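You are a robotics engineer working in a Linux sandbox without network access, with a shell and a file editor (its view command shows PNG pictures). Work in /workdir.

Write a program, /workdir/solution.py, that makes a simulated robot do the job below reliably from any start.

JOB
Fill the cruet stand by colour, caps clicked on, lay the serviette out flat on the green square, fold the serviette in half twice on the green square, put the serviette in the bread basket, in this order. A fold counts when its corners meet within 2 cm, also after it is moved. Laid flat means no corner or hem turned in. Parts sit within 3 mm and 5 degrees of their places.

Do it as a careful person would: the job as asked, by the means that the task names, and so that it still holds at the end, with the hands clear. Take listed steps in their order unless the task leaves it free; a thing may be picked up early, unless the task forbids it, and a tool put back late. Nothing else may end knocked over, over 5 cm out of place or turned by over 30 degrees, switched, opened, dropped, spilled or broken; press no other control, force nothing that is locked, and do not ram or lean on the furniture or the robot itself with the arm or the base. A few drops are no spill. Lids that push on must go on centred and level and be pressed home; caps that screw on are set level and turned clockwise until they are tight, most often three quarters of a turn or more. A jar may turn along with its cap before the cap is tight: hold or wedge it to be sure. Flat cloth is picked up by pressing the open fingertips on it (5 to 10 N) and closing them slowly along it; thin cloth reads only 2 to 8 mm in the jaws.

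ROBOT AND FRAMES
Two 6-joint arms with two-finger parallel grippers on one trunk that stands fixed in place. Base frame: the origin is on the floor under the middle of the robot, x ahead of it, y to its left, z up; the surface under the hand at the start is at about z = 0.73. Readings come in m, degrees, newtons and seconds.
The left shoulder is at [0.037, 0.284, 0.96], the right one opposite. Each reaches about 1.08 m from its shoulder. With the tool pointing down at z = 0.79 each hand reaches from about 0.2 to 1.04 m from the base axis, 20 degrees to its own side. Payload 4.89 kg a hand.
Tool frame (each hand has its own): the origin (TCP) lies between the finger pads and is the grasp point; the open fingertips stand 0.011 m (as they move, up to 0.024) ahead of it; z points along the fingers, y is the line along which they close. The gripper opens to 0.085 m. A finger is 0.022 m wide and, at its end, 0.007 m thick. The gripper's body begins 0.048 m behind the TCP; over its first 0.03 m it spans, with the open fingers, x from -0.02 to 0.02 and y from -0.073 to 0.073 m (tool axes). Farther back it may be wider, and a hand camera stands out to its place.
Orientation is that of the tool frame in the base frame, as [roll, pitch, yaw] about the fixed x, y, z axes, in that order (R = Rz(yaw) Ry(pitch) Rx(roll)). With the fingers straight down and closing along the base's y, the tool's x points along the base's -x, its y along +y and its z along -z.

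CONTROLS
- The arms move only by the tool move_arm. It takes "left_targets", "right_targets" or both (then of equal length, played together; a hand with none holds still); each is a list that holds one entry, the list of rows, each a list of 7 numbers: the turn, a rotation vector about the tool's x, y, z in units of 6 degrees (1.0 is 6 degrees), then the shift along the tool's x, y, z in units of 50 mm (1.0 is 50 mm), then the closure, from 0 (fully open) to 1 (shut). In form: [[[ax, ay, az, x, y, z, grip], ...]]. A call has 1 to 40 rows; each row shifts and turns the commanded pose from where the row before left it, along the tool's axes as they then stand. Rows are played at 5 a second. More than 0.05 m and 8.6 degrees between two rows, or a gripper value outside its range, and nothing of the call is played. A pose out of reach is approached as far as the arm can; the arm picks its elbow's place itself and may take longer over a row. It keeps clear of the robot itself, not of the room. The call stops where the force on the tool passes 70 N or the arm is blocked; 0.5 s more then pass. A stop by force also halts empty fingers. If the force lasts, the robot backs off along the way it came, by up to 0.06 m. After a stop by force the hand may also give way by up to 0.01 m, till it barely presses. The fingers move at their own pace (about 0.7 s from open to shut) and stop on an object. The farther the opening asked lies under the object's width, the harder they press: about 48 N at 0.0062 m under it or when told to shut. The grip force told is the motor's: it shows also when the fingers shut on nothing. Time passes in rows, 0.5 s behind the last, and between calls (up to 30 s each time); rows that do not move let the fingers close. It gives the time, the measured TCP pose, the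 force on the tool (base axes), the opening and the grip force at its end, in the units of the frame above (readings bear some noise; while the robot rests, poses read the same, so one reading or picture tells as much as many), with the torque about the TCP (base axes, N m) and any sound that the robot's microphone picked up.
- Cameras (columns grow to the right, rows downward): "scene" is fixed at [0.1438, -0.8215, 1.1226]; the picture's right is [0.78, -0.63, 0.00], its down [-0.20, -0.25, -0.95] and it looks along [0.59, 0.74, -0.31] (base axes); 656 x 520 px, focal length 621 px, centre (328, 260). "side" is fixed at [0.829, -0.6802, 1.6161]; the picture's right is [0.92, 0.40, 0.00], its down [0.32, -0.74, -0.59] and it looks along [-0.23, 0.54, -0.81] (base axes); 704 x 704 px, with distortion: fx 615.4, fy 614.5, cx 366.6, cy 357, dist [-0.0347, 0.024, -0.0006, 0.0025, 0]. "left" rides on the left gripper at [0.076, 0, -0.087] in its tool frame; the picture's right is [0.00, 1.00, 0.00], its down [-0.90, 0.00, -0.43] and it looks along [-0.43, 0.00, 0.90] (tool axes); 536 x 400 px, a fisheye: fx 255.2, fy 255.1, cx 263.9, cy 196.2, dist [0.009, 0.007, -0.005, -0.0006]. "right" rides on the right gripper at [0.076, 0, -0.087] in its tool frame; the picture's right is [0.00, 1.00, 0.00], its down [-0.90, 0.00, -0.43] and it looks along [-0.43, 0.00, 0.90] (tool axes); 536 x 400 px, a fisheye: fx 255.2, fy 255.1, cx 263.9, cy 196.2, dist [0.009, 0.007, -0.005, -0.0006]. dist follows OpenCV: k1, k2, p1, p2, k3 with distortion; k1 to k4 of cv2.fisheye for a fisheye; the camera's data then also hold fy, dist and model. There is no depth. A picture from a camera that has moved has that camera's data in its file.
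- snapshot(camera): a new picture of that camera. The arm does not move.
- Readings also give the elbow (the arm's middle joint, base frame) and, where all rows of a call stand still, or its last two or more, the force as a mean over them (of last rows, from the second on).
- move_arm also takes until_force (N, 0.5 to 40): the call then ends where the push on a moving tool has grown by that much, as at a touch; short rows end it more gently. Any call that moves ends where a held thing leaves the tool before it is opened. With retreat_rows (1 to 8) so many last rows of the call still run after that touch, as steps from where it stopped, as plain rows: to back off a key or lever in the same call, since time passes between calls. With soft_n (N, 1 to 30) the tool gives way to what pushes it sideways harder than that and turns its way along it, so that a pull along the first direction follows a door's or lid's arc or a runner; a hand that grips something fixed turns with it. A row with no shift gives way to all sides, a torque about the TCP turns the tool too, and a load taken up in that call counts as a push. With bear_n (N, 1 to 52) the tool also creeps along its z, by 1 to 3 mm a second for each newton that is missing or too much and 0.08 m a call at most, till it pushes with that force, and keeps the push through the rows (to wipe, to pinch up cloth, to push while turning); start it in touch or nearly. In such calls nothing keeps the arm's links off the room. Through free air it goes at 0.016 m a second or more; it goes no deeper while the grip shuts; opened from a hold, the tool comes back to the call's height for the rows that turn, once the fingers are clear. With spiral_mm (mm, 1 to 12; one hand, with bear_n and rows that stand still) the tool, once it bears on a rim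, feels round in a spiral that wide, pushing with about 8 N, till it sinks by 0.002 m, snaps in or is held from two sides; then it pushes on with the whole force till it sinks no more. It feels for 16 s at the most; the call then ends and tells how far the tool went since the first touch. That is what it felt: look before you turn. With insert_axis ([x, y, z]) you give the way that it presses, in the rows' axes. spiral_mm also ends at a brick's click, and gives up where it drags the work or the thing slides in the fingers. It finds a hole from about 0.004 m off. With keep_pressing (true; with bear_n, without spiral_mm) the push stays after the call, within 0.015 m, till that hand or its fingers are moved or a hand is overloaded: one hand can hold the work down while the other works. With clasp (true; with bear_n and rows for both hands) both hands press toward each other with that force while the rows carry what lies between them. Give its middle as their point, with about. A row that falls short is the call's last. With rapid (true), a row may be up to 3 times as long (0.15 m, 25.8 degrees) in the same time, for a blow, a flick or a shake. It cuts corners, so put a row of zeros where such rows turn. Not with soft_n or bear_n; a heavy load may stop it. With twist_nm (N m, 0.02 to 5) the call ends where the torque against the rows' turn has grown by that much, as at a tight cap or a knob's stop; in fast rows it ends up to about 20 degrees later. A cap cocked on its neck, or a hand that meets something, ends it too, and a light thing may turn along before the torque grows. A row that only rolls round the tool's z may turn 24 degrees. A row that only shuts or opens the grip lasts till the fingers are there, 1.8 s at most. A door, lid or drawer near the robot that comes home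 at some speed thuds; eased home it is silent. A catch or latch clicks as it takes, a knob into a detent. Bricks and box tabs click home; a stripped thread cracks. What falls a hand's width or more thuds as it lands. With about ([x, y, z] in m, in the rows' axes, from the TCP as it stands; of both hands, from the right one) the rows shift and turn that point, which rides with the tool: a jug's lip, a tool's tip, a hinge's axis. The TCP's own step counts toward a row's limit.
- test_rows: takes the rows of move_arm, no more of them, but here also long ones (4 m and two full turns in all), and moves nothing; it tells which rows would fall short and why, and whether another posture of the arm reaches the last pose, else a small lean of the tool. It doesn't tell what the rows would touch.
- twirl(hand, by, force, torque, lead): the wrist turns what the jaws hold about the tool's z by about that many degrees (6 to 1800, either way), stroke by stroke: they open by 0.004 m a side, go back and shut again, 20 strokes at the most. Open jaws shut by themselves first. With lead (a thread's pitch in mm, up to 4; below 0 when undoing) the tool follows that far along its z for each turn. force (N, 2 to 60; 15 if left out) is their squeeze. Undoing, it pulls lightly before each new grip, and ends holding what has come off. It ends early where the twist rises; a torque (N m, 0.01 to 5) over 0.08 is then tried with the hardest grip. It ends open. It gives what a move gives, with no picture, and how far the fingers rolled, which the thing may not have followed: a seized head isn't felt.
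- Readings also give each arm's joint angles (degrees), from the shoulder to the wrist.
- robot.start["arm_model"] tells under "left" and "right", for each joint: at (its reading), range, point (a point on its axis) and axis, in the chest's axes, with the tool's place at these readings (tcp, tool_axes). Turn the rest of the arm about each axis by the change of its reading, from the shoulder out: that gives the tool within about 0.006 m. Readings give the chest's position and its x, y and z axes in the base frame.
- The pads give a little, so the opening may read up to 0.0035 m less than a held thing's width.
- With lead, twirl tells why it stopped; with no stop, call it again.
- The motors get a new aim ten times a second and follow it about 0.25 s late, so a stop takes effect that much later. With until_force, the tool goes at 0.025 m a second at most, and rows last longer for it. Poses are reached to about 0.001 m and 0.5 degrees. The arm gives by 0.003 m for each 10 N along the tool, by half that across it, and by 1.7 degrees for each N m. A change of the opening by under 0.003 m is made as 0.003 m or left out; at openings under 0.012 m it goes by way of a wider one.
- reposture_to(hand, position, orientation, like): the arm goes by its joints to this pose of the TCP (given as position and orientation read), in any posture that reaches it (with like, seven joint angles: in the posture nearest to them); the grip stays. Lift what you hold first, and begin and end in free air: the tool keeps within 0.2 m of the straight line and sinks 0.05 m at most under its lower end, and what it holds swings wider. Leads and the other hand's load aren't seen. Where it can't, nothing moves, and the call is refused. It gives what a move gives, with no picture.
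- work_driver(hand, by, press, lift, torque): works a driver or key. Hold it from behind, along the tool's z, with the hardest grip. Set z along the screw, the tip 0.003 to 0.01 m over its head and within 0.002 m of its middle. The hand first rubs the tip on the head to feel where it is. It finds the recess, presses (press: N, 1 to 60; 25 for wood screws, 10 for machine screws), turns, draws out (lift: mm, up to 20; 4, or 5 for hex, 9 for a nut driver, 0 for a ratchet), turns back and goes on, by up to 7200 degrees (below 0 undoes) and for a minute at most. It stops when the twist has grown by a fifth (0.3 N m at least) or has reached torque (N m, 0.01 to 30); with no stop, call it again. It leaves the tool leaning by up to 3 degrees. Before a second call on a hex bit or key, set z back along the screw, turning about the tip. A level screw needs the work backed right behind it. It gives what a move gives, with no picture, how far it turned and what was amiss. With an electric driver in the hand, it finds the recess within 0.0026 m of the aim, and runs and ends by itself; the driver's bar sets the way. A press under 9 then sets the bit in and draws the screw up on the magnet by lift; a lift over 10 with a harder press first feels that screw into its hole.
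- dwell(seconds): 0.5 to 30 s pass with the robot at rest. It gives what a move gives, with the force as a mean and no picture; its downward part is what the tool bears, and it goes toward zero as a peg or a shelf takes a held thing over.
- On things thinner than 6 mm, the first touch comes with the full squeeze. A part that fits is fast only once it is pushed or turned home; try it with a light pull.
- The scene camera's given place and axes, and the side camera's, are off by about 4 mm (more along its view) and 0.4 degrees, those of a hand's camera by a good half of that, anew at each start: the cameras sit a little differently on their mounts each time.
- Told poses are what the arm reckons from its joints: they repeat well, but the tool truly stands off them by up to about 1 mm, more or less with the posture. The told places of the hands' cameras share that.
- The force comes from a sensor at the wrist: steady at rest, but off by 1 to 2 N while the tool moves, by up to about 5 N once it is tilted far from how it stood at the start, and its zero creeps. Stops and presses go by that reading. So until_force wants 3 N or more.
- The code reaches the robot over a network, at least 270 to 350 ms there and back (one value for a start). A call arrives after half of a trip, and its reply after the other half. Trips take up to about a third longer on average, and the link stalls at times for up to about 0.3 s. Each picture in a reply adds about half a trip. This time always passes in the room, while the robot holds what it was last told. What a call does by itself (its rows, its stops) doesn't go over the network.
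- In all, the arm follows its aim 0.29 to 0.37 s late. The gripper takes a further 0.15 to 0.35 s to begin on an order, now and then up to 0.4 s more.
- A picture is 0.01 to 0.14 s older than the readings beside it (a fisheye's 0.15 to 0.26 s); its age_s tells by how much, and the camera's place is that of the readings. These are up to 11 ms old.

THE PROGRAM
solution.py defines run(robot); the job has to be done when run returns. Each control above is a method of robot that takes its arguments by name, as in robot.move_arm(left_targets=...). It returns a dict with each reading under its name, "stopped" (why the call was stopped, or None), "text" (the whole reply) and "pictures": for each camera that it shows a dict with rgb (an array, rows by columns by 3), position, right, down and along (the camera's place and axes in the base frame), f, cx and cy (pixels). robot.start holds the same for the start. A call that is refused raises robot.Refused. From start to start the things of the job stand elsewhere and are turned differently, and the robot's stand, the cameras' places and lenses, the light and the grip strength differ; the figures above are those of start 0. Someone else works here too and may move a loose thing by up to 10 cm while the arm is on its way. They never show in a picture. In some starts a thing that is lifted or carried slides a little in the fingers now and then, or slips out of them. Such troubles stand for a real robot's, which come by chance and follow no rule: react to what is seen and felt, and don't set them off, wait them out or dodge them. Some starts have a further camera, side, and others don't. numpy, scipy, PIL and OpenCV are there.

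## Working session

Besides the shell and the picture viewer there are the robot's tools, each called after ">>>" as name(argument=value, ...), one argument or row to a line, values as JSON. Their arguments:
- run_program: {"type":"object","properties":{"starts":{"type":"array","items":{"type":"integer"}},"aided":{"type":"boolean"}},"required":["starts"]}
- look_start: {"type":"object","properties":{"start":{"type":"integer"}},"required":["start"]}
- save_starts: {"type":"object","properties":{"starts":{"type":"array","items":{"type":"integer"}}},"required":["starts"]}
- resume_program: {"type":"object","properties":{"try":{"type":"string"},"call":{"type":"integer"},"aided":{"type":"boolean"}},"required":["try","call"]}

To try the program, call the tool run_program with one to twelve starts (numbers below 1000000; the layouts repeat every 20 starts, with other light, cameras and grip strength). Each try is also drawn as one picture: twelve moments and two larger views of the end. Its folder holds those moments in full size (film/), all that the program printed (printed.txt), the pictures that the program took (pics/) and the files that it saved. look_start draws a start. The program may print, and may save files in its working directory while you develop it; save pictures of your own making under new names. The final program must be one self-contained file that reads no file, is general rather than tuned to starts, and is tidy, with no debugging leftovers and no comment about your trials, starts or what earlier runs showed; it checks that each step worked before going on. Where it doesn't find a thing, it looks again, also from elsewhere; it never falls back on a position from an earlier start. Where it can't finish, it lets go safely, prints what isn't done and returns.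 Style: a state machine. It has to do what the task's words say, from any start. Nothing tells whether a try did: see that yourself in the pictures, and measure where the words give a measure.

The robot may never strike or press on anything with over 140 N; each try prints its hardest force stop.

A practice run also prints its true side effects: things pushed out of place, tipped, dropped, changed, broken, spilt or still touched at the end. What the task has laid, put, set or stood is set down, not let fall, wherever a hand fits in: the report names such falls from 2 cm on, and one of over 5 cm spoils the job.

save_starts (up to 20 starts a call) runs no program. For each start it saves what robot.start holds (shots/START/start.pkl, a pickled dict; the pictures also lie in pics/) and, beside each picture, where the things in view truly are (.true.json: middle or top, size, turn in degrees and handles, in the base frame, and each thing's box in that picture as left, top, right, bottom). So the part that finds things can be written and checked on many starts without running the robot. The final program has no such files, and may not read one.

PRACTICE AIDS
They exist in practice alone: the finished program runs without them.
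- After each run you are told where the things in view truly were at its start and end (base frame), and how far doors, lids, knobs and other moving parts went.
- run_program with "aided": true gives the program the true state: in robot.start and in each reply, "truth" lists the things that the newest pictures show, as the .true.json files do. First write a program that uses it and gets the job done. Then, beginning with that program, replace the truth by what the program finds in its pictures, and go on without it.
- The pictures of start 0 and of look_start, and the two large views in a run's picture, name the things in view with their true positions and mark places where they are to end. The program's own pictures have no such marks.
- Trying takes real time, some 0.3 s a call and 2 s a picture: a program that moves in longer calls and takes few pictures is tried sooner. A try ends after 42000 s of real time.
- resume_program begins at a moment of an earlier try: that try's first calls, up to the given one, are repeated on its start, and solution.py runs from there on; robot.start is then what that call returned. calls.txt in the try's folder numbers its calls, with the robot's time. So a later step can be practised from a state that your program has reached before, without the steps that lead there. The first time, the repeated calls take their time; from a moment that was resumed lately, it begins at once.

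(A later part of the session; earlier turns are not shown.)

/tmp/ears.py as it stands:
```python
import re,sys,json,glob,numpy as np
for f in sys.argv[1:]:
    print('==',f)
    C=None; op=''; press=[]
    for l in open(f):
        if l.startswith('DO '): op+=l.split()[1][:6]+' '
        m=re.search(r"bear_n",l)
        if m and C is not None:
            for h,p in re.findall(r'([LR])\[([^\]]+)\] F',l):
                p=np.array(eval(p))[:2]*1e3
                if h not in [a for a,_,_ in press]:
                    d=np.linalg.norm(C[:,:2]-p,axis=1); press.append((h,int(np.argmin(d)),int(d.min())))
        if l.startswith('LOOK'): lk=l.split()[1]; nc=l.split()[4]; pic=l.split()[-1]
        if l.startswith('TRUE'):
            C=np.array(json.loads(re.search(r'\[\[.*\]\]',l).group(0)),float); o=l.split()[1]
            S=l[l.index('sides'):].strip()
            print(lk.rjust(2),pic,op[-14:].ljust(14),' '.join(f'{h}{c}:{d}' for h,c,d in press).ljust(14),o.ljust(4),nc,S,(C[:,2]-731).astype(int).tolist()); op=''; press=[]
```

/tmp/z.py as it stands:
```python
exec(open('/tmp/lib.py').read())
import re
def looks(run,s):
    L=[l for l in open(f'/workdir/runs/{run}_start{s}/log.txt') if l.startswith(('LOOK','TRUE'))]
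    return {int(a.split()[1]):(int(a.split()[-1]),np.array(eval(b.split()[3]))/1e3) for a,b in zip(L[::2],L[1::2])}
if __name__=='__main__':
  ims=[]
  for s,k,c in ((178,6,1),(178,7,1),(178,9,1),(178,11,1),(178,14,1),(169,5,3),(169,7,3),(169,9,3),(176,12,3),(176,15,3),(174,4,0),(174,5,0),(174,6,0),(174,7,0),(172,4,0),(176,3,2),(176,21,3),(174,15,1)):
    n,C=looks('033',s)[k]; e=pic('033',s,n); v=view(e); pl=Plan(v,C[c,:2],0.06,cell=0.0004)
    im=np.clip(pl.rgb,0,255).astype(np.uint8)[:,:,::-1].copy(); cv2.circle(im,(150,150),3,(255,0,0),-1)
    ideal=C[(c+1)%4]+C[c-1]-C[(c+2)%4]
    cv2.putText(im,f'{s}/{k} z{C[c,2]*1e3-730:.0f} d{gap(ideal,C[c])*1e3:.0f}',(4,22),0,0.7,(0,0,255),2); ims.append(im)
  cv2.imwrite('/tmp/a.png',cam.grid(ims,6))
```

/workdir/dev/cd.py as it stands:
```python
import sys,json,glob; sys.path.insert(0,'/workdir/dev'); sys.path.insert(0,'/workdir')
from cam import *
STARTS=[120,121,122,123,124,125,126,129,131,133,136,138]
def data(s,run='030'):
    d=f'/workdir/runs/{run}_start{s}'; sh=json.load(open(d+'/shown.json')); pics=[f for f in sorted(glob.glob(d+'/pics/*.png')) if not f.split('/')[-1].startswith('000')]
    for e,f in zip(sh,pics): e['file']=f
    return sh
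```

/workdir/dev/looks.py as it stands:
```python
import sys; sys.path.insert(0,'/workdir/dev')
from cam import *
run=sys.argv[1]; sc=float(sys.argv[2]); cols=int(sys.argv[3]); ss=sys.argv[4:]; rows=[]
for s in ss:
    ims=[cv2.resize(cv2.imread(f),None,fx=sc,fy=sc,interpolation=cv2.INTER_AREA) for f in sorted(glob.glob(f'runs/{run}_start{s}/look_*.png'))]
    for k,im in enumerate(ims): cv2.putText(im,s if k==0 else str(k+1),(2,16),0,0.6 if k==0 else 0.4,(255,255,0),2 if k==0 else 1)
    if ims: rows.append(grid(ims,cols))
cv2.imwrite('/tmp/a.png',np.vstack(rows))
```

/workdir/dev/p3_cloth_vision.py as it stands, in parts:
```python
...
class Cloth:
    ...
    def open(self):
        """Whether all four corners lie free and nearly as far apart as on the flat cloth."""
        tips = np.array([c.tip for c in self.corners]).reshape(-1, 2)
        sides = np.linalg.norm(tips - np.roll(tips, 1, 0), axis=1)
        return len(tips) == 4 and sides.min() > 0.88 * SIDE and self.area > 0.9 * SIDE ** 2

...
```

```bash
cd /workdir; cat dev/p0_head.py dev/p1_motion.py; cat dev/spy.py dev/lab7.py dev/e20.py dev/e28.py
```

```text
import itertools
from dataclasses import dataclass, replace
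from functools import cached_property

import cv2
import numpy as np
from scipy import ndimage
from scipy.optimize import least_squares
from scipy.spatial.transform import Rotation

TABLE = 0.73
HANDS = ("left", "right")
SIGN = {"left": 1, "right": -1}
UP = np.array([0.0, 0.0, 1.0])


class Stuck(Exception):
    """A step that can't be finished."""


class Slipped(Exception):
    """A thing isn't in the fingers as it should be."""


def unit(v):
    v = np.asarray(v, float)
    return v / max(np.linalg.norm(v), 1e-9)


def heading(degrees):
    return np.array([np.cos(np.radians(degrees)), np.sin(np.radians(degrees))])


def bearing(v):
    return float(np.degrees(np.arctan2(v[1], v[0])))


def wrap(degrees, period=360.0):
    return (degrees + period / 2) % period - period / 2


def across(v):
    """The vector turned a quarter turn anticlockwise."""
    return np.array([-v[1], v[0]])


def at(xy, z):
    return np.array([xy[0], xy[1], z], float)


def ramp(values, low, high):
    return np.clip((values - low) / (high - low), 0, 1)


def other(hand):
    return "right" if hand == "left" else "left"


def gap(a, b):
    return float(np.linalg.norm(np.asarray(a)[:2] - np.asarray(b)[:2]))


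# ---------------------------------------------------------------- arms

FULL_OPEN = 0.085
SHUT_TIP = 0.024            # the shut fingertips stand this far ahead of the TCP
LINK = 0.057                # the fingers swing on links this long
ARM_REACH = 0.805           # shoulder to first wrist joint, elbow a little bent
TRAVEL = TABLE + 0.15       # fingertips at this height pass over everything on the table
OUT_OF_REACH = "out of reach"
LOST = "the held thing left the tool"
GIVE = 0.00045              # m that the aim lies beyond the tool for each N of push


@dataclass(frozen=True)
class Pose:
    """A hand's pose: fingers down, turned by yaw, then pointing lean degrees towards x and y."""
    p: np.ndarray
    yaw: float = 0.0
    lean: tuple = (0.0, 0.0)
    opening: float = FULL_OPEN

    @property
    def axes(self):
        tilt = Rotation.from_rotvec([self.lean[1], -self.lean[0], 0], degrees=True)
        return (tilt * Rotation.from_euler("yz", [180, self.yaw], degrees=True)).as_matrix()

    @property
    def ahead(self):
        """How far the fingertips stand ahead of the TCP."""
        return SHUT_TIP - LINK + np.sqrt(LINK ** 2 - max(self.opening / 2 - 0.005, 0) ** 2)

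    @property
    def tip(self):
        """The point midway between the fingertips, at the height of their lowest edge."""
        axes = self.axes
        return self.p + self.ahead * axes[:, 2] - (0.011 * abs(axes[2, 0]) + (self.opening / 2 + 0.007) * abs(axes[2, 1])) * UP

    def tip_at(self, point):
        return replace(self, p=self.p + point - self.tip)

    def shifted(self, by):
        return replace(self, p=self.p + by)

    def raised(self, by):
        return self.shifted(by * UP)

    def to(self, xy, z):
        return replace(self, p=at(xy, z))

    def opened(self, opening):
        return replace(self, opening=opening)

    def spread(self, opening):
        """Another opening, with the fingertips kept at their height."""
        return self.opened(opening).tip_at(self.tip)

    def blend(self, other, s):
        mix = lambda a, b: np.asarray(a) * (1 - s) + np.asarray(b) * s
        return Pose(mix(self.p, other.p), float(mix(self.yaw, other.yaw)),
                    tuple(mix(self.lean, other.lean)), float(mix(self.opening, other.opening)))


class Arms:
    """Keeps the commanded poses and turns waypoints into rows."""

    def __init__(self, robot):
        self.robot = robot
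        self.reply = robot.start
        chest = np.array(robot.start["chest position"])
        self.base = {h: chest + robot.start["arm_model"][h]["point"][0] for h in HANDS}
        self.aim = {}
        self.emptied = set()        # hands that a held thing has left since they were last opened
        for h in HANDS:
            holding = robot.start[h + "_grip_force"] > 5
            self.aim[h] = Pose(np.zeros(3), opening=0.0 if holding else min(self.width(h), FULL_OPEN))
            self.aim[h] = self.measured(h)

    def width(self, hand):
        return self.reply[hand + "_grip_width"]

    def force(self, hand):
        return np.array(self.reply[hand + "_ft_force"])

    def measured(self, hand):
        axes = Rotation.from_euler("xyz", self.reply[hand + "_orientation"], degrees=True).as_matrix()
        lean = unit(axes[:2, 2]) * np.degrees(np.arccos(np.clip(-axes[2, 2], -1, 1)))
        upright = Rotation.from_rotvec([-lean[1], lean[0], 0], degrees=True).as_matrix() @ axes
        aim = self.aim[hand]
        yaw = aim.yaw + wrap(bearing(-upright[:2, 0]) - aim.yaw)
        return Pose(np.array(self.reply[hand + "_position"]), yaw, tuple(lean), aim.opening)

    def wrist(self, hand, pose):
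        """The arm's bearing, its first wrist joint and that joint's distance from the shoulder."""
        z = pose.axes[:, 2]
        centre = pose.p - 0.242 * z - self.base[hand]
        side = 1 if hand == "left" else -1
        turn = bearing(centre) + side * np.degrees(np.arcsin(min(0.134 / np.hypot(*centre[:2]), 1)))
        out = at(heading(turn), 0)
        radial = out @ centre * out + centre[2] * UP - 0.1 * unit(-z[2] * out + z @ out * UP)
        return turn, self.base[hand] + radial, float(np.linalg.norm(radial))

    def reaches(self, hand, pose):
        turn, _, stretch = self.wrist(hand, pose)
        return 0.2 < stretch < ARM_REACH and abs(pose.yaw - turn) < 160

    def within_reach(self, hand, pose, way=None):
        """The pose with the least added lean (along way, else away from the base) that the arm reaches."""
        way = unit((pose.p - self.base[hand])[:2] if way is None else way)
        for extra in range(0, 46, 2):
            leaning = replace(pose, lean=tuple(np.array(pose.lean) + extra * way)).tip_at(pose.tip)
            if self.wrist(hand, leaning)[2] < ARM_REACH:
                break
        return leaning

    def paths(self, legs, step, turn, rows=1):
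        """For each hand the poses, row by row, that lead through its waypoints in step with the other's."""
        legs = {h: list(v) if isinstance(v, (list, tuple)) else [v] for h, v in legs.items()}
        paths = {h: [self.aim[h]] for h in legs}
        for i in range(max(map(len, legs.values()))):
            ends = {h: (paths[h][-1], v[min(i, len(v) - 1)]) for h, v in legs.items()}
            count = max(max(rows, np.linalg.norm(b.p - a.p) / step, np.hypot(b.yaw - a.yaw, gap(b.lean, a.lean)) / turn)
                        for a, b in ends.values())
            count = int(np.ceil(count - 1e-6))
            for h, (a, b) in ends.items():
                paths[h] += [a.blend(b, (k + 1) / count) for k in range(count)]
        return paths

    def targets(self, paths):
        return {h + "_targets": [[self.row(a, b) for a, b in zip(path, path[1:])]] for h, path in paths.items()}

    def can_go(self, legs):
        """Whether the arms get through these waypoints without meeting their limits or the robot."""
        for step in np.arange(0.04, 0.5, 0.02):
            paths = self.paths(legs, step, 300 * step)
            if all(len(path) <= 41 for path in paths.values()):
                break
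        return "fall short" not in self.robot.test_rows(**self.targets(paths))["text"]

    def move(self, legs, step=0.045, rows=1, **options):
        """Moves each hand in legs through its pose or list of poses; returns why it stopped, or None."""
        paths = self.paths(legs, step, 8.0, rows)
        while True:
            pieces = {h: path[:41] for h, path in paths.items()}
            self.reply = self.robot.move_arm(**self.targets(pieces), **options)
            for h, path in pieces.items():
                self.settle(h, path, options)
            rest = {h: path[41:] for h, path in paths.items()}
            if self.reply["stopped"] or not any(rest.values()):
                return self.reply["stopped"] or (OUT_OF_REACH if OUT_OF_REACH in self.reply["text"] else None)
            paths = self.paths(rest, 0.049, 8.5)

    @staticmethod
    def row(a, b):
        turn = Rotation.from_matrix(a.axes.T @ b.axes).as_rotvec(degrees=True) / 6
        shift = a.axes.T @ (b.p - a.p) / 0.05
        return [*map(float, turn), *map(float, shift), float(np.clip(1 - b.opening / FULL_OPEN, 0, 1))]

    def settle(self, hand, path, options):
        """Works out where the commanded pose lies after a call."""
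        aim = self.aim[hand] = path[-1]
        now = self.measured(hand)
        if f"({hand} hand): {LOST}" in (self.reply["stopped"] or ""):
            self.emptied.add(hand)
        elif path[0].opening > 0.001:
            self.emptied.discard(hand)
        if self.reply["stopped"]:
            nearest = min(reversed(path), key=lambda pose: np.linalg.norm(pose.p - now.p))
            self.aim[hand] = now.opened(nearest.opening)
        elif f"{hand} hand {OUT_OF_REACH}" in self.reply["text"]:
            self.aim[hand] = now
        elif "bear_n" in options:
            z = aim.axes[:, 2]
            self.aim[hand] = aim.shifted(((now.p - aim.p) @ z - GIVE * (self.force(hand) @ z)) * z)
        elif np.linalg.norm(self.force(hand)) < 3:
            askew = np.hypot(now.yaw - aim.yaw, gap(now.lean, aim.lean)) > 0.5
            self.aim[hand] = now if askew else replace(aim, p=now.p)

    def heard(self):
        return str(self.reply.get("heard") or "")

    def rise(self, hands, by, step=0.03):
        return self.move({h: self.within_reach(h, self.aim[h].raised(by)) for h in hands}, step)

    def over(self, hand, pose):
        """The waypoints that lead up, across above everything on the table, and down to the pose."""
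        return [self.within_reach(hand, end.raised(max(TRAVEL - end.tip[2], 0))) for end in (self.aim[hand], pose)] + [pose]

    def parked(self, hand):
        side = 1 if hand == "left" else -1
        return Pose(at(self.base[hand][:2] + [0.42, 0.12 + 0.08 * side], TABLE + 0.33), -45.0 * side, opening=0.04)

    def park(self, hand):
        if np.linalg.norm(self.aim[hand].p - self.parked(hand).p) > 0.02:
            self.move({hand: self.over(hand, self.parked(hand))})



import time
LOG=open('log.txt','w')
def log(*a): print(*a,file=LOG,flush=True)
def say(*a): print(*a,flush=True); log(*a)
class Spy:
    """Development wrapper: logs every call and keeps the newest truth."""
    def __init__(s,robot):
        s.r=robot; s.start=robot.start; s.Refused=robot.Refused; s.n=0; s.truth={}; s.note(robot.start); s.t0=time.time(); s.clock=robot.start['clock']
    def note(s,rep):
        for t in rep.get('truth') or []: s.truth[t['name']]=t
    def __getattr__(s,name):
        def f(**k):
            rep=getattr(s.r,name)(**k); s.last=rep; s.n+=1; s.note(rep); c=rep.get('clock',s.clock)
            opts={a:b for a,b in k.items() if not a.endswith('_targets')}
            st=(rep.get('stopped') or '').replace('the force on the tool changed by as much as was asked; the commanded pose now lies on the row\'s line, as far along as the tool got','touch')
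            log(f"#{s.n} t{time.time()-s.t0:.0f} c{c:.1f} {name if name!='move_arm' else 'mv'} {opts or ''} {st}",
              *[f"{h[0].upper()}{rep[h+'_position']} F{rep[h+'_ft_force']} w{rep[h+'_grip_width']}" for h in('left','right') if h+'_targets' in k and h+'_position' in rep],
              *[l for l in rep['text'].split('\n') if not l.startswith(('clock','left_','right_','left joints','right joints','chest','stopped','taken'))])
            s.clock=c
            return rep
        return f
def DEBUG(*a): log('  D',*a)
def draw(cloth,tag,truth=None):
    draw.k=getattr(draw,'k',0)+1; pl=cloth.plan
    im=np.clip(pl.rgb,0,255).astype(np.uint8)[:,:,::-1].copy(); px=lambda q:tuple(map(int,((np.asarray(q)[:2]-pl.origin)/pl.cell)[::-1].round()))
    if truth:
        for i,q in enumerate(truth['own_corners']): cv2.circle(im,px(q),3,(255,0,0),-1); cv2.putText(im,str(i),px(np.array(q[:2])+0.004),0,0.6,(255,0,0),2)
    for w in getattr(cloth,'wedges',[]):
        ok=any(w is c for c in cloth.corners)
        if ok: cv2.circle(im,px(w.tip),9,(0,0,0),2)
        elif w.match>0.55: cv2.circle(im,px(w.tip),9,(0,0,255),2)
    c=px(cloth.centre if cloth.found else pl.xy[320,320]); x0,y0=np.clip(np.array(c)-220,0,im.shape[0]-440); im=im[y0:y0+440,x0:x0+440].copy()
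    cv2.putText(im,tag+(f" {truth['lies_open']}" if truth else ''),(5,428),0,1.3,(0,0,255),4); cv2.imwrite(f'look_{draw.k:02d}.png',im)
TAG=['heap']; STORY=[]
def traced(cls,**names):
    for name,letter in names.items():
        def wrap_(f,name=name,letter=letter):
            def g(s,*a,**k):
                log('DO',name,'call',s.arms.robot.n); TAG[0]=name[:7]; STORY.append(letter); return f(s,*a,**k)
            return g
        setattr(cls,name,wrap_(getattr(cls,name)))
traced(Spreader,square_up='q',tease='t',lift_and_lay='L',set_down='!',strip='p',spin='o',shake_out='H')
traced(Folder,to_edge='e',draw_back='b',fold='F',turn_half='u',corners_to_edge='c',into_basket='B')
traced(Cruets,find_stand='S',take_stock='k',pick='.',put_back='<',take_off='^',find_lying='y',turn_upright='T')
def corners(r): return str((np.array(r.truth['serviette']['own_corners'])*1e3).round().astype(int).tolist()).replace(' ','') if 'serviette' in r.truth else ''
_look=Bench.look
def look_(s,*a,**k):
    cl=_look(s,*a,**k); r=s.arms.robot; t=r.truth.get('serviette'); draw(cl,TAG[0],t); b=cl.box(); o=b.outside(cl.outline)
    log('LOOK',draw.k,TAG[0],'A%.4f'%cl.area,len(cl.corners),len(list(cl.hems())),'open',cl.open,'flat',cl.flat(0.008),'f2',cl.folded(2),'f4',cl.folded(4),'box',b.size.round(3),round(b.turn),round(o.min(),3),round(o.max(),3),'pic',r.n)
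    if t:
        C=np.array(t['own_corners']); d=lambda i,j:round(np.linalg.norm(C[i]-C[j])*1e3); log('TRUE',t['lies_open'],t['top_z'],corners(r),'sides',[d(i,i-1) for i in range(4)],'diags',d(0,2),d(1,3))
    return cl
Bench.look=look_
_pinch=Fingers.pinch
def pinch_(s,hand,*a,**k):
    try: _pinch(s,hand,*a,**k)
    finally: log('P',hand,s.arms.width(hand))
Fingers.pinch=pinch_
_take=Eyes.take
def take_(s,hand):
    v=_take(s,hand); r=s.arms.robot; SHOWN.append(dict(n=r.n,hand=hand,state=STATE[0],mount=s.mount[hand].tolist(),truth={k:{a:t[a] for a in('centre','yaw','tilt','foot_top_z','own_corners') if a in t} for k,t in r.truth.items() if 'cruet' in k or 'cap' in k or k in('serviette','bread basket')})); json.dump(SHOWN,open('shown.json','w')); return v
import json,traceback
SHOWN=[]; STATE=['']; Eyes.take=take_
def drive(job,state,until=None,limit=9000):
    r=job.arms.robot
    try:
        while state and state!=until:
            if time.time()-r.t0>limit: return 'TIME'
            STATE[0]=state.__name__; log('STATE',state.__name__,job.part if 'part' in state.__name__ else '','call',r.n); state=state()
        return 'ok'
    except Exception as e:
        log(traceback.format_exc()); return 'FAIL '+repr(e)
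def run(robot):
    r=Spy(robot); job=Job(r); res=drive(job,job.survey,limit=LIMIT)
    if res=='ok':
        for h in HANDS: job.arms.park(h)
    t=r.truth.get('serviette'); C=np.array(t['own_corners'])
    print(res,'layers',job.layers,'spread',round(max(np.linalg.norm(a-b) for a in C for b in C)*1e3),''.join(STORY),round(r.clock),round(time.time()-r.t0))
LIMIT=6600
def run(robot):
    r=Spy(robot); job=Job(r); job.cruets.missing=lambda:[]
    res=drive(job,job.survey,until=job.find_stand); job.bench.find_basket(); res=drive(job,job.check_cloth,limit=LIMIT)
    if res=='ok':
        for h in HANDS: job.arms.park(h)
    t=r.truth.get('serviette'); C=np.array(t['own_corners'])
    print(res,'layers',job.layers,'spread',round(max(np.linalg.norm(a-b) for a in C for b in C)*1e3),''.join(STORY),round(r.clock),round(time.time()-r.t0))
LIMIT=4800
```

```bash
cd /workdir; cat dev/e29.py; cat dev/res0.py; cat dev/sub.py; cat /tmp/folds.py; ls /tmp/*.py; nproc
```

```text
def run(robot):
    r,job=setup(robot); b,arms,F,D=job.bench,job.arms,job.bench.fingers,job.folder
    job.layers=2; D.loose=-90.0
    cl=b.look(LOOK_HEIGHT); D.to_edge(cl,2); cl=b.look(LOOK_HEIGHT); state(r,'edge',None)
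    near,far=D.ends(cl); turns=D.plan_fold(near,far,2)
    F.scoop({h:t.first for h,t in turns.items()},FOLD_OPENING)
    arms.move({h:t.arc[:2] for h,t in turns.items()},0.015); arms.move({h:t.arc[2:] for h,t in turns.items()},0.022); state(r,'arc')
    for h in HANDS: r.snapshot(camera=h)
    sc={h:t.last for h,t in turns.items()}; rise={'left':0.016,'right':0.0}
    arms.move({h:s.pose(0.012,0.02) for h,s in sc.items()},rows=3); state(r,'opened')
    for k in (1,2,3):
        arms.move({h:s.pose(0.012+rise[h]*min(k,2)/2,0.02,0.01*k) for h,s in sc.items()},0.012); state(r,'out')
    arms.move({h:s.pose(0.062,0.02,0.04) for h,s in sc.items()},0.012); state(r,'up')
def setup(robot):
    r=Spy(robot); job=Job(r); b=job.bench
    rep=r.snapshot(camera='scene')
    m=next((v for k,v in MOUNTS.items() if gap(k,r.truth['cruet stand']['centre'])<0.002),None)
    if m: job.eyes.mount={h:np.array(m[h]) for h in HANDS}
    else: say('no mount')
    b.green=Square(r.truth['green square']['top'][:2],0,(0.38,0.38)); b.edge=-0.23
    if 'basket' in r.truth: b.basket=Square(r.truth['basket']['top'][:2],0,(0.2,0.2))
    b.where=np.array(r.truth['serviette']['centre'][:2]); job.cruets.home={p:None for p in PARTS}
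    return r,job
def state(r,tag,cam='scene'):
    if cam: r.snapshot(camera=cam)
    C=np.array(r.truth['serviette']['own_corners']); d=lambda i,j:round(np.linalg.norm(C[i]-C[j])*1e3)
    say(tag,'#%d'%r.n,corners(r),[d(i,i-1) for i in range(4)],d(0,2),d(1,3))

def sub(f,*pairs):
    s=open('/workdir/dev/'+f).read()
    for a,b in pairs:
        if isinstance(a,tuple): i=s.index(a[0]); j=s.index(a[1],i) if a[1] else len(s); s=s[:i]+b+s[j:]
        else: assert a in s,a; s=s.replace(a,b)
    open('/workdir/dev/'+f,'w').write(s)
import re,sys,json,glob,numpy as np
for f in sorted(glob.glob(f'runs/{sys.argv[1]}_start*/log.txt')):
    C=None; op=''
    for l in open(f):
        if l.startswith('DO '): op=l.split()[1]
        if l.startswith('LOOK'): lk=l.split()[1]; info=l[l.index('f2'):l.index('pic')]
        if l.startswith('TRUE'):
            N=np.array(json.loads(re.search(r'\[\[.*\]\]',l).group(0)),float)
            sp=int(max(np.linalg.norm(a-b) for a in N for b in N))
            if op=='fold':
                o=np.argsort(C[:,0]); near,far=o[:2],o[2:]
                if abs(C[near[0],1]-C[near[1],1])>100:
                    near=near[np.argsort(-C[near,1])]; far=far[np.argsort(-C[far,1])]
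                    print(f[-11:-8],lk,'fold1 L,R',(N[near]-N[far])[:,:2].astype(int).tolist(),'farmove',(N[far]-C[far])[:,:2].astype(int).tolist(),info)
                else:
                    near=near[np.argsort(C[near,2])]; far=far[np.argsort(C[far,2])]
                    print(f[-11:-8],lk,'  fold2 mean',(N[near].mean(0)-N[far].mean(0))[:2].astype(int),'rel',(N[[*near,*far]]-N[far].mean(0))[:,:2].astype(int).tolist(),'farmove',(N[far]-C[far])[:,:2].mean(0).astype(int),sp,info)
            elif op in('corners_to_edge','into_basket','turn_half'): print(f[-11:-8],lk,'      ',op,sp if op!='turn_half' else '',info)
            C=N; op=''
/tmp/c1.py
/tmp/dry.py
/tmp/e2.py
/tmp/ears.py
/tmp/ends.py
/tmp/ends2.py
/tmp/f.py
/tmp/folds.py
/tmp/geo.py
/tmp/lib.py
/tmp/m.py
/tmp/mont.py
/tmp/reg.py
/tmp/s.py
/tmp/sum.py
/tmp/t.py
/tmp/t1.py
/tmp/t2.py
/tmp/t3.py
/tmp/t4.py
/tmp/t5.py
/tmp/t6.py
/tmp/t7.py
/tmp/t8.py
/tmp/tk.py
/tmp/z.py
2
```

```bash
cd /workdir; python /tmp/folds.py 045; ls runs | tail -30; python /tmp/ears.py runs/045_start196/log.txt | head -70
```

```text
180 10 fold1 L,R [[5, 0], [4, 2]] farmove [[0, 3], [0, 1]] f2 True f4 False box [0.148 0.298] -1 -0.003 0.004 
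180 11        turn_half  f2 True f4 False box [0.298 0.148] 13 -0.003 0.003 
180 13   fold2 mean [ 6 -9] rel [[8, -7], [5, -10], [0, 2], [0, -2]] farmove [-11  -1] 14 f2 False f4 True box [0.151 0.153] -2 -0.008 0.004 
180 14        corners_to_edge 16 f2 False f4 False box [0.126 0.15 ] -4 -0.01 0.006 
180 15        into_basket 17 f2 False f4 True box [0.149 0.15 ] 19 -0.008 0.003 
181 19 fold1 L,R [[0, 0], [-1, -1]] farmove [[1, -1], [3, -2]] f2 True f4 False box [0.147 0.296] 0 -0.004 0.003 
181 20        turn_half  f2 True f4 False box [0.298 0.147] 14 -0.004 0.003 
181 22   fold2 mean [ 0 -5] rel [[0, -3], [0, -6], [0, 0], [0, 0]] farmove [ 2 -4] 8 f2 False f4 True box [0.149 0.15 ] 0 -0.002 0.003 
181 23        corners_to_edge 11 f2 False f4 False box [0.123 0.148] -5 -0.006 0.005 
182 9 fold1 L,R [[-9, 5], [3, -2]] farmove [[12, 4], [-3, 0]] f2 True f4 False box [0.147 0.297] -3 -0.004 0.004 
182 10        turn_half  f2 True f4 False box [0.299 0.146] 13 -0.004 0.007 
182 14   fold2 mean [ -6 -12] rel [[-7, -11], [-6, -14], [-1, -4], [1, 4]] farmove [12 19] 19 f2 False f4 True box [0.15 0.15] 4 -0.003 0.005 
182 15        corners_to_edge 18 f2 False f4 False box [0.124 0.148] -5 -0.006 0.007 
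182 16        into_basket 19 f2 False f4 True box [0.152 0.15 ] 15 -0.005 0.006 
183 6 fold1 L,R [[1, 3], [-7, -5]] farmove [[2, 1], [4, 0]] f2 True f4 False box [0.148 0.297] 0 -0.004 0.004 
183 7        turn_half  f2 True f4 False box [0.298 0.147] 14 -0.002 0.004 
183 9   fold2 mean [4 1] rel [[3, -1], [6, 3], [0, 1], [0, -1]] farmove [-9 -2] 7 f2 False f4 True box [0.149 0.15 ] -1 -0.002 0.002 
183 10        corners_to_edge 18 f2 False f4 False box [0.121 0.148] -6 -0.007 0.006 
183 11        into_basket 7 f2 False f4 False box [0.148 0.15 ] 12 -0.017 0.002 
184 14 fold1 L,R [[-17, 12], [8, 0]] farmove [[5, -1], [-2, -1]] f2 True f4 False box [0.147 0.297] -1 -0.008 0.006 
184 15        turn_half  f2 True f4 False box [0.297 0.146] 13 -0.005 0.007 
184 17   fold2 mean [-3 -5] rel [[-2, -9], [-5, -2], [-7, -9], [7, 9]] farmove [7 2] 23 f2 False f4 True box [0.15  0.147] 0 -0.003 0.006 
184 18        corners_to_edge 26 f2 False f4 False box [0.119 0.148] -3 -0.004 0.004 
184 19        into_basket 23 f2 False f4 True box [0.15  0.154] 14 -0.005 0.007 
185 6 fold1 L,R [[2, 2], [-3, -4]] farmove [[0, -1], [6, -1]] f2 True f4 False box [0.148 0.298] 1 -0.003 0.003 
185 7        turn_half  f2 True f4 False box [0.3   0.148] 14 -0.002 0.002 
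185 9   fold2 mean [-6 -3] rel [[-5, -4], [-8, -3], [-1, 0], [1, 0]] farmove [8 9] 11 f2 False f4 True box [0.144 0.152] 7 -0.003 0.006 
185 10        corners_to_edge 15 f2 False f4 False box [0.125 0.143] -4 -0.005 0.005 
185 11        into_basket 18 f2 False f4 True box [0.15  0.144] 20 -0.011 0.004 
186 5 fold1 L,R [[0, -1], [-10, 1]] farmove [[-2, 0], [2, 0]] f2 True f4 False box [0.147 0.296] 1 -0.006 0.003 
186 6        turn_half  f2 True f4 False box [0.299 0.147] 14 -0.002 0.007 
186 8   fold2 mean [0 4] rel [[0, 2], [-1, 6], [1, 0], [-1, 0]] farmove [-2 -1] 6 f2 False f4 True box [0.149 0.15 ] 0 -0.002 0.002 
186 9        corners_to_edge 14 f2 False f4 False box [0.125 0.148] -5 -0.006 0.006 
186 10        into_basket 7 f2 False f4 True box [0.15  0.146] 16 -0.01 0.004 
187 9 fold1 L,R [[1, 3], [1, -1]] farmove [[0, 1], [1, -2]] f2 True f4 False box [0.148 0.297] 0 -0.002 0.002 
187 10        turn_half  f2 True f4 False box [0.298 0.147] 14 -0.002 0.003 
187 12   fold2 mean [-1  2] rel [[0, 3], [-1, 2], [-1, 1], [1, -1]] farmove [-3 -2] 10 f2 False f4 True box [0.148 0.149] 0 -0.002 0.003 
187 13        corners_to_edge 15 f2 False f4 False box [0.122 0.147] -7 -0.008 0.008 
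187 14        into_basket 9 f2 False f4 True box [0.149 0.149] 12 -0.002 0.003 
189 9 fold1 L,R [[-4, 2], [4, -2]] farmove [[5, 0], [-1, 1]] f2 True f4 False box [0.147 0.296] -1 -0.004 0.005 
189 10        turn_half  f2 True f4 False box [0.297 0.147] 13 -0.003 0.007 
189 12   fold2 mean [-6 -8] rel [[-7, -7], [-4, -9], [0, -2], [0, 2]] farmove [11 19] 12 f2 False f4 True box [0.148 0.15 ] 3 -0.003 0.003 
189 13        corners_to_edge 14 f2 False f4 False box [0.121 0.146] -5 -0.006 0.006 
189 14        into_basket 17 f2 False f4 True box [0.147 0.144] 22 -0.009 0.007 
192 9 fold1 L,R [[0, 2], [-5, -6]] farmove [[2, 0], [1, 0]] f2 True f4 False box [0.148 0.296] -1 -0.005 0.003 
192 10        turn_half  f2 True f4 False box [0.298 0.148] 13 -0.002 0.003 
192 12   fold2 mean [1 0] rel [[4, 2], [-2, -3], [-1, 0], [1, 0]] farmove [-3  2] 7 f2 False f4 True box [0.149 0.149] 1 -0.003 0.003 
192 13        corners_to_edge 7 f2 False f4 False box [0.122 0.147] -6 -0.007 0.006 
192 14        into_basket 7 f2 False f4 True box [0.153 0.153] 10 -0.004 0.003 
194 11 fold1 L,R [[-6, -3], [2, -2]] farmove [[6, 1], [-2, 0]] f2 True f4 False box [0.147 0.295] -1 -0.003 0.004 
194 12        turn_half  f2 True f4 False box [0.297 0.146] 14 -0.003 0.003 
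194 14   fold2 mean [ -8 -11] rel [[-8, -10], [-8, -12], [0, -3], [0, 3]] farmove [12 21] 17 f2 False f4 True box [0.149 0.15 ] 3 -0.003 0.004 
194 15        corners_to_edge 16 f2 False f4 False box [0.123 0.147] -5 -0.006 0.006 
194 16        into_basket 17 f2 False f4 True box [0.149 0.149] 18 -0.01 0.006 
196 18 fold1 L,R [[-2, 0], [-3, -2]] farmove [[4, -1], [2, -1]] f2 True f4 False box [0.149 0.298] -1 -0.005 0.003 
196 19        turn_half  f2 False f4 False box [0.303 0.149] 14 -0.006 0.016 
033_start175
033_start176
033_start177
033_start178
033_start179
034_start178
035_start169
036_start178
037_start178
038_start178
039_start178
040_start178
041_start178
042_start178
043_start178
044_start178
045_start180
045_start181
045_start182
045_start183
045_start184
045_start185
045_start186
045_start187
045_start189
045_start192
045_start194
045_start196
046_start194
047_start194
== runs/045_start196/log.txt
 1 21                               0.31 2 sides [105, 87, 165, 156] diags 196 157 [0, 0, 0, 0]
 2 30 tease          L0:37          0.38 2 sides [161, 89, 164, 177] diags 209 202 [0, 0, 0, 0]
 3 48 lift_a         L3:16 R2:22    0.83 4 sides [270, 228, 285, 287] diags 374 380 [4, 1, 4, 0]
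 4 58 spin           L0:44 R2:54    0.85 4 sides [269, 232, 288, 287] diags 376 384 [4, 1, 4, 0]
 5 72 strip          L1:43 R3:128   0.85 3 sides [268, 212, 288, 283] diags 355 385 [4, 0, 4, 0]
 6 81 spin           L1:55 R3:56    0.86 4 sides [277, 202, 291, 286] diags 353 390 [4, 1, 5, 0]
 7 90 spin           L2:56 R0:29    0.86 4 sides [275, 206, 289, 287] diags 355 389 [3, 1, 4, 0]
 8 108 lift_a         L2:32 R3:34    0.86 3 sides [260, 235, 295, 286] diags 365 393 [0, 1, 0, 0]
 9 119 spin           L2:63 R0:23    0.87 3 sides [268, 233, 293, 292] diags 374 392 [0, 1, 0, 0]
10 128 spin           L3:73 R1:73    0.87 4 sides [272, 224, 297, 291] diags 370 393 [6, 1, 0, 0]
11 145 lift_a set_do  L0:19 R1:30    0.82 4 sides [263, 216, 290, 293] diags 369 378 [0, 1, 0, 0]
12 154 spin           L3:67 R1:64    0.87 3 sides [265, 235, 287, 292] diags 374 388 [1, 0, 0, 0]
13 164 spin           L3:60 R1:56    0.88 4 sides [278, 224, 292, 291] diags 371 394 [0, 0, 0, 0]
14 186 lift_a         L2:36 R1:42    0.92 3 sides [290, 283, 289, 269] diags 411 389 [0, 0, 0, 0]
15 195 spin           L3:59 R1:53    0.95 4 sides [290, 290, 290, 276] diags 410 399 [0, 0, 0, 0]
16 204 square         L3:22 R0:22    0.99 4 sides [293, 292, 285, 291] diags 413 408 [0, 0, 0, 0]
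17 230 to_edg         L0:39 R1:42    0.97 2 sides [286, 290, 291, 289] diags 409 409 [-14, -6, 0, 0]
18 243 fold                          0.51 4 sides [11, 291, 6, 289] diags 289 291 [11, 5, 0, 0]
19 299 turn_h         L0:24 R1:125   0.51 4 sides [8, 292, 7, 290] diags 290 292 [8, 5, 0, 0]
20 319 lift_a         L0:119 R1:120  0.48 1 sides [28, 261, 77, 289] diags 290 267 [6, 7, 0, 0]
```

```bash
cd /workdir; cat /tmp/reg.py; cat /tmp/lib.py; cat dev/p2_vision.py
```

```text
exec(open('/tmp/z.py').read().split("if __name__")[0])
import glob
for run in sys.argv[1:]:
  for d in sorted(glob.glob(f'/workdir/runs/{run}_start*')):
    s=int(d.split('start')[-1]); G=np.array(cam.truth(s%20)['green square']['top'][:2]); green=Square(G,0,(0.38,0.38))
    L=[l.split() for l in open(d+'/log.txt') if l.startswith('LOOK')]; LK=looks(run,s)
    for l in L:
        n,C=LK[int(l[1])]; v=view(pic(run,s,n)); pl=Plan(v,(C[:,:2].min(0)+C[:,:2].max(0))/2,0.32); cl=Cloth(pl,green.local(pl.xy)[...,0]>-0.23+0.006)
        if not cl.found: print(run,s,l[1],'NOT FOUND'); continue
        g=lambda k:l[l.index(k)+1]=='True'; A=[x for x in l if re.match(r'A\d',x)][0]; nc=int(l[l.index(A)+1])
        old=(nc,g('open'),g('flat'),g('f2'),g('f4')); new=(len(cl.corners),cl.open,cl.flat(0.008),cl.folded(2),cl.folded(4))
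        if old!=new: print('DIFF',run,s,l[1],l[2],old,tuple(map(int,new)))
        D=np.linalg.norm(C[:,None]-C[None],axis=-1)
        if l[2] in('fold','turn_ha','into_ba'):
            b=cl.box(); o=b.outside(cl.outline); notch=[np.linalg.norm(cl.outline-b.point(*sg*b.size/2),axis=1).min() for sg in itertools.product((1,-1),repeat=2)]
            mis=D.max() if D.max()<0.1 else np.sort(D,1)[:,1].max()
            print('F',2 if b.size.max()>0.2 else 4,l[2],round(mis*1e3),run,s,l[1],'size',(np.sort(b.size)*1e3).round(),'off',round(o.min()*1e3),round(o.max()*1e3),'notch',np.sort(np.array(notch)*1e3).round()[::-1])
        if cl.open and cl.flat(0.012):
            t,i=cl.squared(); sq=Square(i.mean(0),bearing(i[1]-i[0]),(SIDE,SIDE))
            print('Q',round(np.linalg.norm(t-i,axis=1).max()*1e3,1),round(sq.outside(cl.outline).min()*1e3,1),round(cl.area/SIDE**2,3),run,s,l[1],l[2],[round(D[k,k-1]*1e3) for k in range(4)],((C[:,2]-0.731)*1e3).round())
import sys,time,collections; sys.path.insert(0,'/workdir/dev')
from cd import *
from sh import *
import cam
def DEBUG(*a): pass
exec(''.join(open('/workdir/dev/'+f).read() for f in('p0_head.py','p1_motion.py','p2_vision.py','p3_cloth_vision.py','p4_green.py','p5_parts.py')))
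S31=[147,148,150,152,154,155,157,159,140,144,153,156]
parts={str(p):p for p in [*CRUETS.values(),*CAPS.values()]}
def view(e): return View(loadpic(e['file']),np.array(e['mount']))
def tcp(v):
    told=np.array([v.picture[k] for k in("right","down","along")],float).T; C=Rotation.from_matrix(np.array([[0,1,0],[-0.9,0,-0.43],[-0.43,0,0.9]]).T).as_matrix(); R=Rotation.from_matrix(told).as_matrix()@C.T
    return np.array(v.picture['position'])-R@CAMERA_AT
# ---------------------------------------------------------------- pictures

CAMERA_AT = np.array([0.076, 0.0, -0.087])      # a hand's camera in its tool frame
CLEAR_ROWS = 222                                # rows below this show the hand's own fingers


def tones(rgb):
    """Log green over red, log blue over green and log green."""
    level = np.log(rgb + 4.0)
    return np.stack([level[..., 1] - level[..., 0], level[..., 2] - level[..., 1], level[..., 1]], -1)


class View:
    """One picture from a hand's fisheye camera; mount is a correction of the camera's told place."""

    def __init__(self, picture, mount=np.zeros(6)):
        self.picture = picture
        self.rgb = np.ascontiguousarray(picture["rgb"])
        told = np.array([picture[k] for k in ("right", "down", "along")], float).T
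        told = Rotation.from_matrix(told).as_matrix()
        self.axes = told @ Rotation.from_rotvec(mount[:3]).as_matrix()
        self.eye = np.array(picture["position"], float) + told @ mount[3:]
        self.focal = np.array([picture["f"], picture["fy"]])
        self.middle = np.array([picture["cx"], picture["cy"]])

    def bent(self, angle):
        k, square = self.picture["dist"], angle * angle
        return angle * (1 + square * (k[0] + square * (k[1] + square * (k[2] + square * k[3]))))

    def pixels(self, points):
        local = (points - self.eye) @ self.axes
        off = np.maximum(np.hypot(local[..., 0], local[..., 1]), 1e-9)
        return local[..., :2] * (self.bent(np.arctan2(off, local[..., 2])) / off)[..., None] * self.focal + self.middle

    def points(self, pixels, z):
        """Where the rays through the pixels meet the level z."""
        flat = (pixels - self.middle) / self.focal
        off = np.maximum(np.linalg.norm(flat, axis=-1), 1e-9)
        angle = off
        for _ in range(4):
            angle = angle + off - self.bent(angle)
        rays = np.concatenate([flat * (np.sin(angle) / off)[..., None], np.cos(angle)[..., None]], -1) @ self.axes.T
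        return self.eye[:2] + rays[..., :2] * ((z - self.eye[2]) / rays[..., 2])[..., None]

    def showing(self, xy, z=TABLE):
        """The pixels that show these places of one level."""
        return self.pixels(np.concatenate([xy, np.full_like(xy[..., :1], z)], -1)).astype(np.float32)

    def clear(self, pixels, between=False):
        """Whether the pixels show the room and not the hand; between adds those between its open fingers."""
        aside, row = np.abs(pixels[..., 0] - self.middle[0]), pixels[..., 1]
        return (row > 2) & (row < CLEAR_ROWS + 60 * (between & (aside < 42))) & (np.linalg.norm(pixels - self.middle, axis=-1) < 245)

    @cached_property
    def wood(self):
        """The tones of the table's top."""
        tone = tones(cv2.blur(self.rgb[:CLEAR_ROWS], (3, 3))[::2, ::2].astype(np.float32)).reshape(-1, 3)
        like = tone[np.all((tone > [-0.38, -0.52, 4.0]) & (tone < [-0.13, -0.13, 6.0]), axis=1)]
        return np.median(like, 0) if len(like) > 200 else np.array([-0.24, -0.32, 4.9])


class Plan:
    """A view redrawn as a map of one level; its tones are taken relative to the table's wood."""

    def __init__(self, view, centre, half, z=TABLE + 0.001, cell=0.001):
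        count = int(2 * half / cell)
        self.view, self.cell, self.origin = view, cell, np.asarray(centre[:2]) - cell * (count - 1) / 2
        self.xy = self.origin + cell * np.moveaxis(np.indices((count, count)), 0, -1)
        uv = view.showing(self.xy, z)
        self.rgb = cv2.remap(view.rgb, uv[..., 0], uv[..., 1], cv2.INTER_CUBIC).astype(np.float32)
        self.seen = view.clear(uv)
        tone = tones(cv2.GaussianBlur(self.rgb, (0, 0), 0.0012 / cell)) - view.wood
        self.green, self.blue, self.light = np.moveaxis(tone, -1, 0)

    def sample(self, layer, points):
        cells = (np.asarray(points) - self.origin) / self.cell
        return ndimage.map_coordinates(layer.astype(np.float32), np.moveaxis(np.atleast_2d(cells), -1, 0), order=1)

    def tidy(self, mask, close, thin):
        disc = lambda size: cv2.getStructuringElement(cv2.MORPH_ELLIPSE, (int(size / self.cell) | 1,) * 2)
        mask = cv2.morphologyEx((mask & self.seen).astype(np.uint8), cv2.MORPH_CLOSE, disc(close))
        return cv2.morphologyEx(mask, cv2.MORPH_OPEN, disc(thin)) > 0

    @staticmethod
    def best_patch(mask, weight):
        labels, count = ndimage.label(mask)
        if not count:
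            return mask
        return ndimage.binary_fill_holes(labels == 1 + np.argmax(ndimage.sum(weight, labels, range(1, count + 1))))

    def outline(self, mask):
        """The edge of a patch, anticlockwise, with a point to each millimetre."""
        edge = max(cv2.findContours(mask.astype(np.uint8), cv2.RETR_EXTERNAL, cv2.CHAIN_APPROX_NONE)[0], key=len)
        edge = ndimage.gaussian_filter1d(edge[:, 0, ::-1] * self.cell + self.origin, 1.0, axis=0, mode="wrap")
        if np.sum(edge[:, 0] * np.roll(edge[:, 1], -1) - edge[:, 1] * np.roll(edge[:, 0], -1)) < 0:
            edge = edge[::-1]
        run = np.r_[0, np.cumsum(np.linalg.norm(np.diff(edge, axis=0), axis=1))]
        return np.stack([np.interp(np.arange(0, run[-1], 0.001), run, edge[:, k]) for k in (0, 1)], -1)


class Eyes:
    """Takes pictures with the hands' cameras and learns how each truly sits on its hand."""

    def __init__(self, arms):
        self.arms = arms
        self.mount = {h: np.zeros(6) for h in HANDS}

    def take(self, hand):
        return View(self.arms.robot.snapshot(camera=hand)["pictures"][hand], self.mount[hand])

    def viewpoint(self, hand, xy, height, yaw=0.0):
        """The pose whose picture has xy amid its clear part, from as straight above as the arm reaches."""
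        way = unit(xy - self.arms.base[hand][:2])
        for slant in range(0, 41, 2):
            pose = Pose(np.zeros(3), yaw, tuple(slant * way - 7 * heading(yaw)))
            back, up = height * heading(90 - slant)
            pose = pose.shifted(at(xy - back * way, TABLE + up) - pose.axes @ CAMERA_AT)
            if self.arms.wrist(hand, pose)[2] < ARM_REACH:
                break
        return pose

    def look(self, hand, xy, height, yaw=0.0):
        arms, pose = self.arms, self.viewpoint(hand, xy, height, yaw)
        arms.park(other(hand))
        arms.move({hand: arms.over(hand, pose) + [pose]})
        return self.take(hand)

    def calibrate(self, hand, sightings, misfit, guess):
        """Fits the camera's mount and a landmark's figures to (view, pixels, label) sightings of that landmark."""
        def residuals(x):
            errors = [misfit(x[6:], View(view.picture, x[:6]), pixels, label).ravel() for view, pixels, label in sightings]
            return np.concatenate([e / (0.0003 * np.sqrt(len(e))) for e in errors] + [x[:3] / 0.005, x[3:6] / 0.003])

        fit = least_squares(residuals, np.r_[self.mount[hand], guess], x_scale=0.001, loss="soft_l1")
        self.mount[hand] = fit.x[:6]
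        return fit.x[6:]
```

```bash
cd /workdir; time python /tmp/reg.py 045 > /tmp/reg045.txt; grep '^F 2' /tmp/reg045.txt; grep '^Q' /tmp/reg045.txt | sort -k2 -n; grep DIFF /tmp/reg045.txt
```

```text
F 2 fold 5 045 180 10 size [148. 298.] off -2 4 notch [3. 2. 2. 2.]
F 2 turn_ha 5 045 180 11 size [148. 298.] off -3 3 notch [4. 3. 3. 2.]
F 2 fold 7 045 181 19 size [147. 296.] off -4 3 notch [4. 3. 1. 1.]
F 2 turn_ha 8 045 181 20 size [147. 298.] off -3 3 notch [4. 3. 2. 1.]
F 2 fold 11 045 182 9 size [147. 297.] off -4 4 notch [4. 3. 3. 3.]
F 2 turn_ha 11 045 182 10 size [146. 299.] off -4 5 notch [4. 3. 3. 3.]
F 2 fold 11 045 183 6 size [148. 297.] off -4 4 notch [5. 3. 2. 1.]
F 2 turn_ha 9 045 183 7 size [147. 298.] off -3 4 notch [3. 2. 2. 2.]
F 2 fold 23 045 184 14 size [147. 297.] off -8 6 notch [8. 7. 3. 3.]
F 2 turn_ha 23 045 184 15 size [146. 297.] off -6 7 notch [8. 6. 4. 2.]
F 2 fold 5 045 185 6 size [148. 298.] off -2 3 notch [3. 3. 1. 1.]
F 2 turn_ha 3 045 185 7 size [148. 300.] off -2 2 notch [3. 3. 2. 1.]
F 2 fold 12 045 186 5 size [147. 296.] off -6 3 notch [7. 3. 3. 0.]
F 2 turn_ha 12 045 186 6 size [147. 299.] off -2 4 notch [3. 3. 3. 1.]
F 2 fold 9 045 187 9 size [148. 297.] off -2 3 notch [3. 2. 2. 1.]
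F 2 turn_ha 5 045 187 10 size [147. 298.] off -2 3 notch [3. 2. 2. 0.]
F 2 fold 4 045 189 9 size [146. 296.] off -3 4 notch [4. 3. 3. 2.]
F 2 turn_ha 5 045 189 10 size [147. 298.] off -4 9 notch [4. 3. 3. 1.]
F 2 fold 8 045 192 9 size [148. 296.] off -5 3 notch [6. 3. 3. 1.]
F 2 turn_ha 7 045 192 10 size [148. 298.] off -2 3 notch [3. 3. 3. 1.]
F 2 fold 8 045 194 11 size [147. 295.] off -2 5 notch [3. 2. 2. 1.]
F 2 turn_ha 9 045 194 12 size [146. 297.] off -3 3 notch [3. 2. 2. 1.]
F 2 fold 11 045 196 18 size [149. 298.] off -6 4 notch [6. 3. 2. 2.]
F 2 turn_ha 8 045 196 19 size [149. 300.] off -3 11 notch [5. 3. 3. 3.]
Q 2.0 -7.5 0.994 045 194 9 square_ [294, 291, 291, 287] [0. 0. 4. 0.]
Q 2.8 -5.2 0.989 045 192 5 strip [288, 291, 292, 290] [0. 0. 4. 0.]
Q 2.8 -6.8 0.995 045 181 17 square_ [291, 289, 291, 290] [3. 0. 3. 7.]
Q 2.9 -5.5 0.996 045 186 3 lift_an [293, 289, 290, 293] [0. 1. 0. 1.]
Q 3.9 -6.9 1.001 045 185 4 square_ [293, 288, 290, 292] [0. 1. 0. 0.]
Q 4.6 -7.3 1.0 045 192 7 square_ [295, 296, 288, 287] [0. 0. 3. 0.]
Q 4.8 -5.9 0.988 045 180 7 strip [285, 293, 282, 292] [0. 4. 0. 0.]
Q 4.8 -7.6 1.009 045 196 16 square_ [293, 292, 285, 291] [0. 0. 0. 0.]
Q 5.0 -9.9 0.99 045 192 6 square_ [282, 294, 292, 287] [0. 0. 2. 0.]
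Q 5.8 -5.2 1.002 045 180 8 square_ [290, 296, 284, 292] [0. 3. 0. 0.]
Q 6.0 -9.3 0.985 045 189 6 strip [292, 288, 290, 286] [0. 0. 0. 0.]
Q 6.2 -4.7 1.006 045 187 7 square_ [297, 293, 289, 286] [2. 4. 2. 0.]
Q 6.7 -7.0 0.992 045 182 6 strip [293, 291, 286, 287] [0. 0. 0. 0.]
Q 6.8 -5.8 1.002 045 189 7 square_ [292, 293, 294, 287] [0. 0. 0. 0.]
Q 7.0 -7.5 0.994 045 182 5 square_ [294, 286, 286, 289] [0. 0. 0. 0.]
Q 7.4 -7.6 0.996 045 182 7 square_ [296, 288, 286, 291] [0. 0. 0. 0.]
Q 7.5 -7.3 1.009 045 183 4 square_ [291, 295, 296, 279] [0. 0. 5. 0.]
Q 7.9 -8.1 0.991 045 184 12 square_ [294, 283, 280, 290] [0. 3. 0. 0.]
Q 8.7 -6.6 0.991 045 194 8 spin [286, 292, 291, 288] [0. 0. 7. 0.]
Q 9.6 -9.6 0.987 045 196 15 spin [290, 290, 290, 276] [0. 0. 0. 0.]
Q 11.1 -9.3 0.987 045 183 3 lift_an [265, 287, 294, 286] [0. 0. 3. 0.]
Q 11.7 -8.2 1.0 045 187 6 lift_an [295, 295, 291, 279] [3. 3. 2. 0.]
DIFF 045 181 2 tease (2, False, False, False, False) (1, 0, 0, 0, 0)
DIFF 045 181 15 strip (4, True, True, False, False) (3, 0, 0, 0, 0)
DIFF 045 182 5 square_ (3, False, False, False, False) (4, 1, 1, 0, 0)
DIFF 045 183 11 into_ba (1, False, False, False, False) (1, 0, 0, 0, 1)
DIFF 045 196 1 heap (2, False, False, False, False) (1, 0, 0, 0, 0)
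DIFF 045 196 10 spin (4, False, False, False, False) (3, 0, 0, 0, 0)
real	1m6.450s
user	0m38.230s
sys	0m3.815s
```

```bash
cd /workdir; cat /tmp/tk.py; python dev/looks.py 045 0.75 5 196 >/dev/null; python -c "
from PIL import Image; print(Image.open('/tmp/a.png').size)"
```

```text
exec(open('/tmp/z.py').read().split("if __name__")[0])
import pickle,os
def cloth_at(run,s,k):
    n,C=looks(run,s)[k]; e=pic(run,s,n); v=view(e); mid=C[:,:2].mean(0); pl=Plan(v,mid,0.3)
    gx=truth(s%20)['green square']['top'][0] if False else 0
    return Cloth(pl,np.ones(pl.seen.shape,bool)),C
if __name__=='__main__':
  ims=[]; run=sys.argv[1]
  for s in map(int,sys.argv[2:]):
    L=[l.split() for l in open(f'/workdir/runs/{run}_start{s}/log.txt') if l.startswith('LOOK')]
    for l in L:
        k=int(l[1]); A=float([x for x in l if re.match(r'A\d',x)][0][1:])
        if A<0.8*SIDE**2 or l[l.index('flat')+1]=='True' or l[2]=='to_edge': continue
        cl,C=cloth_at(run,s,k); pl=cl.plan
        im=np.clip(pl.rgb,0,255).astype(np.uint8)[:,:,::-1].copy(); px=lambda q:tuple(map(int,((np.asarray(q)[:2]-pl.origin)/pl.cell)[::-1].round()))
        for q in C: cv2.circle(im,px(q),4,(255,0,0),-1)
        for c in cl.corners: cv2.circle(im,px(c.tip),10,(0,0,0),2)
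        T=sorted(cl.tucks(),key=lambda t:(-t.hides_corner,-t.depth))
        for i,t in enumerate(T):
            if t.hides_corner or i==0: cv2.arrowedLine(im,px(t.foot-t.depth*t.out),px(t.foot+t.depth*t.out),(0,0,255) if t.hides_corner else (255,0,255),3,tipLength=0.2)
        im=im[90:510,90:510].copy(); cv2.putText(im,f'{s}/{k} {cl.area/SIDE**2:.2f} d{T[0].depth*1e3:.0f} {"O" if cl.open else ""}',(4,30),0,1.0,(0,0,255),3)
        ims.append(cv2.resize(im,None,fx=0.5,fy=0.5,interpolation=cv2.INTER_AREA))
  print(len(ims)); cv2.imwrite('/tmp/a.png',cam.grid(ims,8))
(1650, 1320)
```

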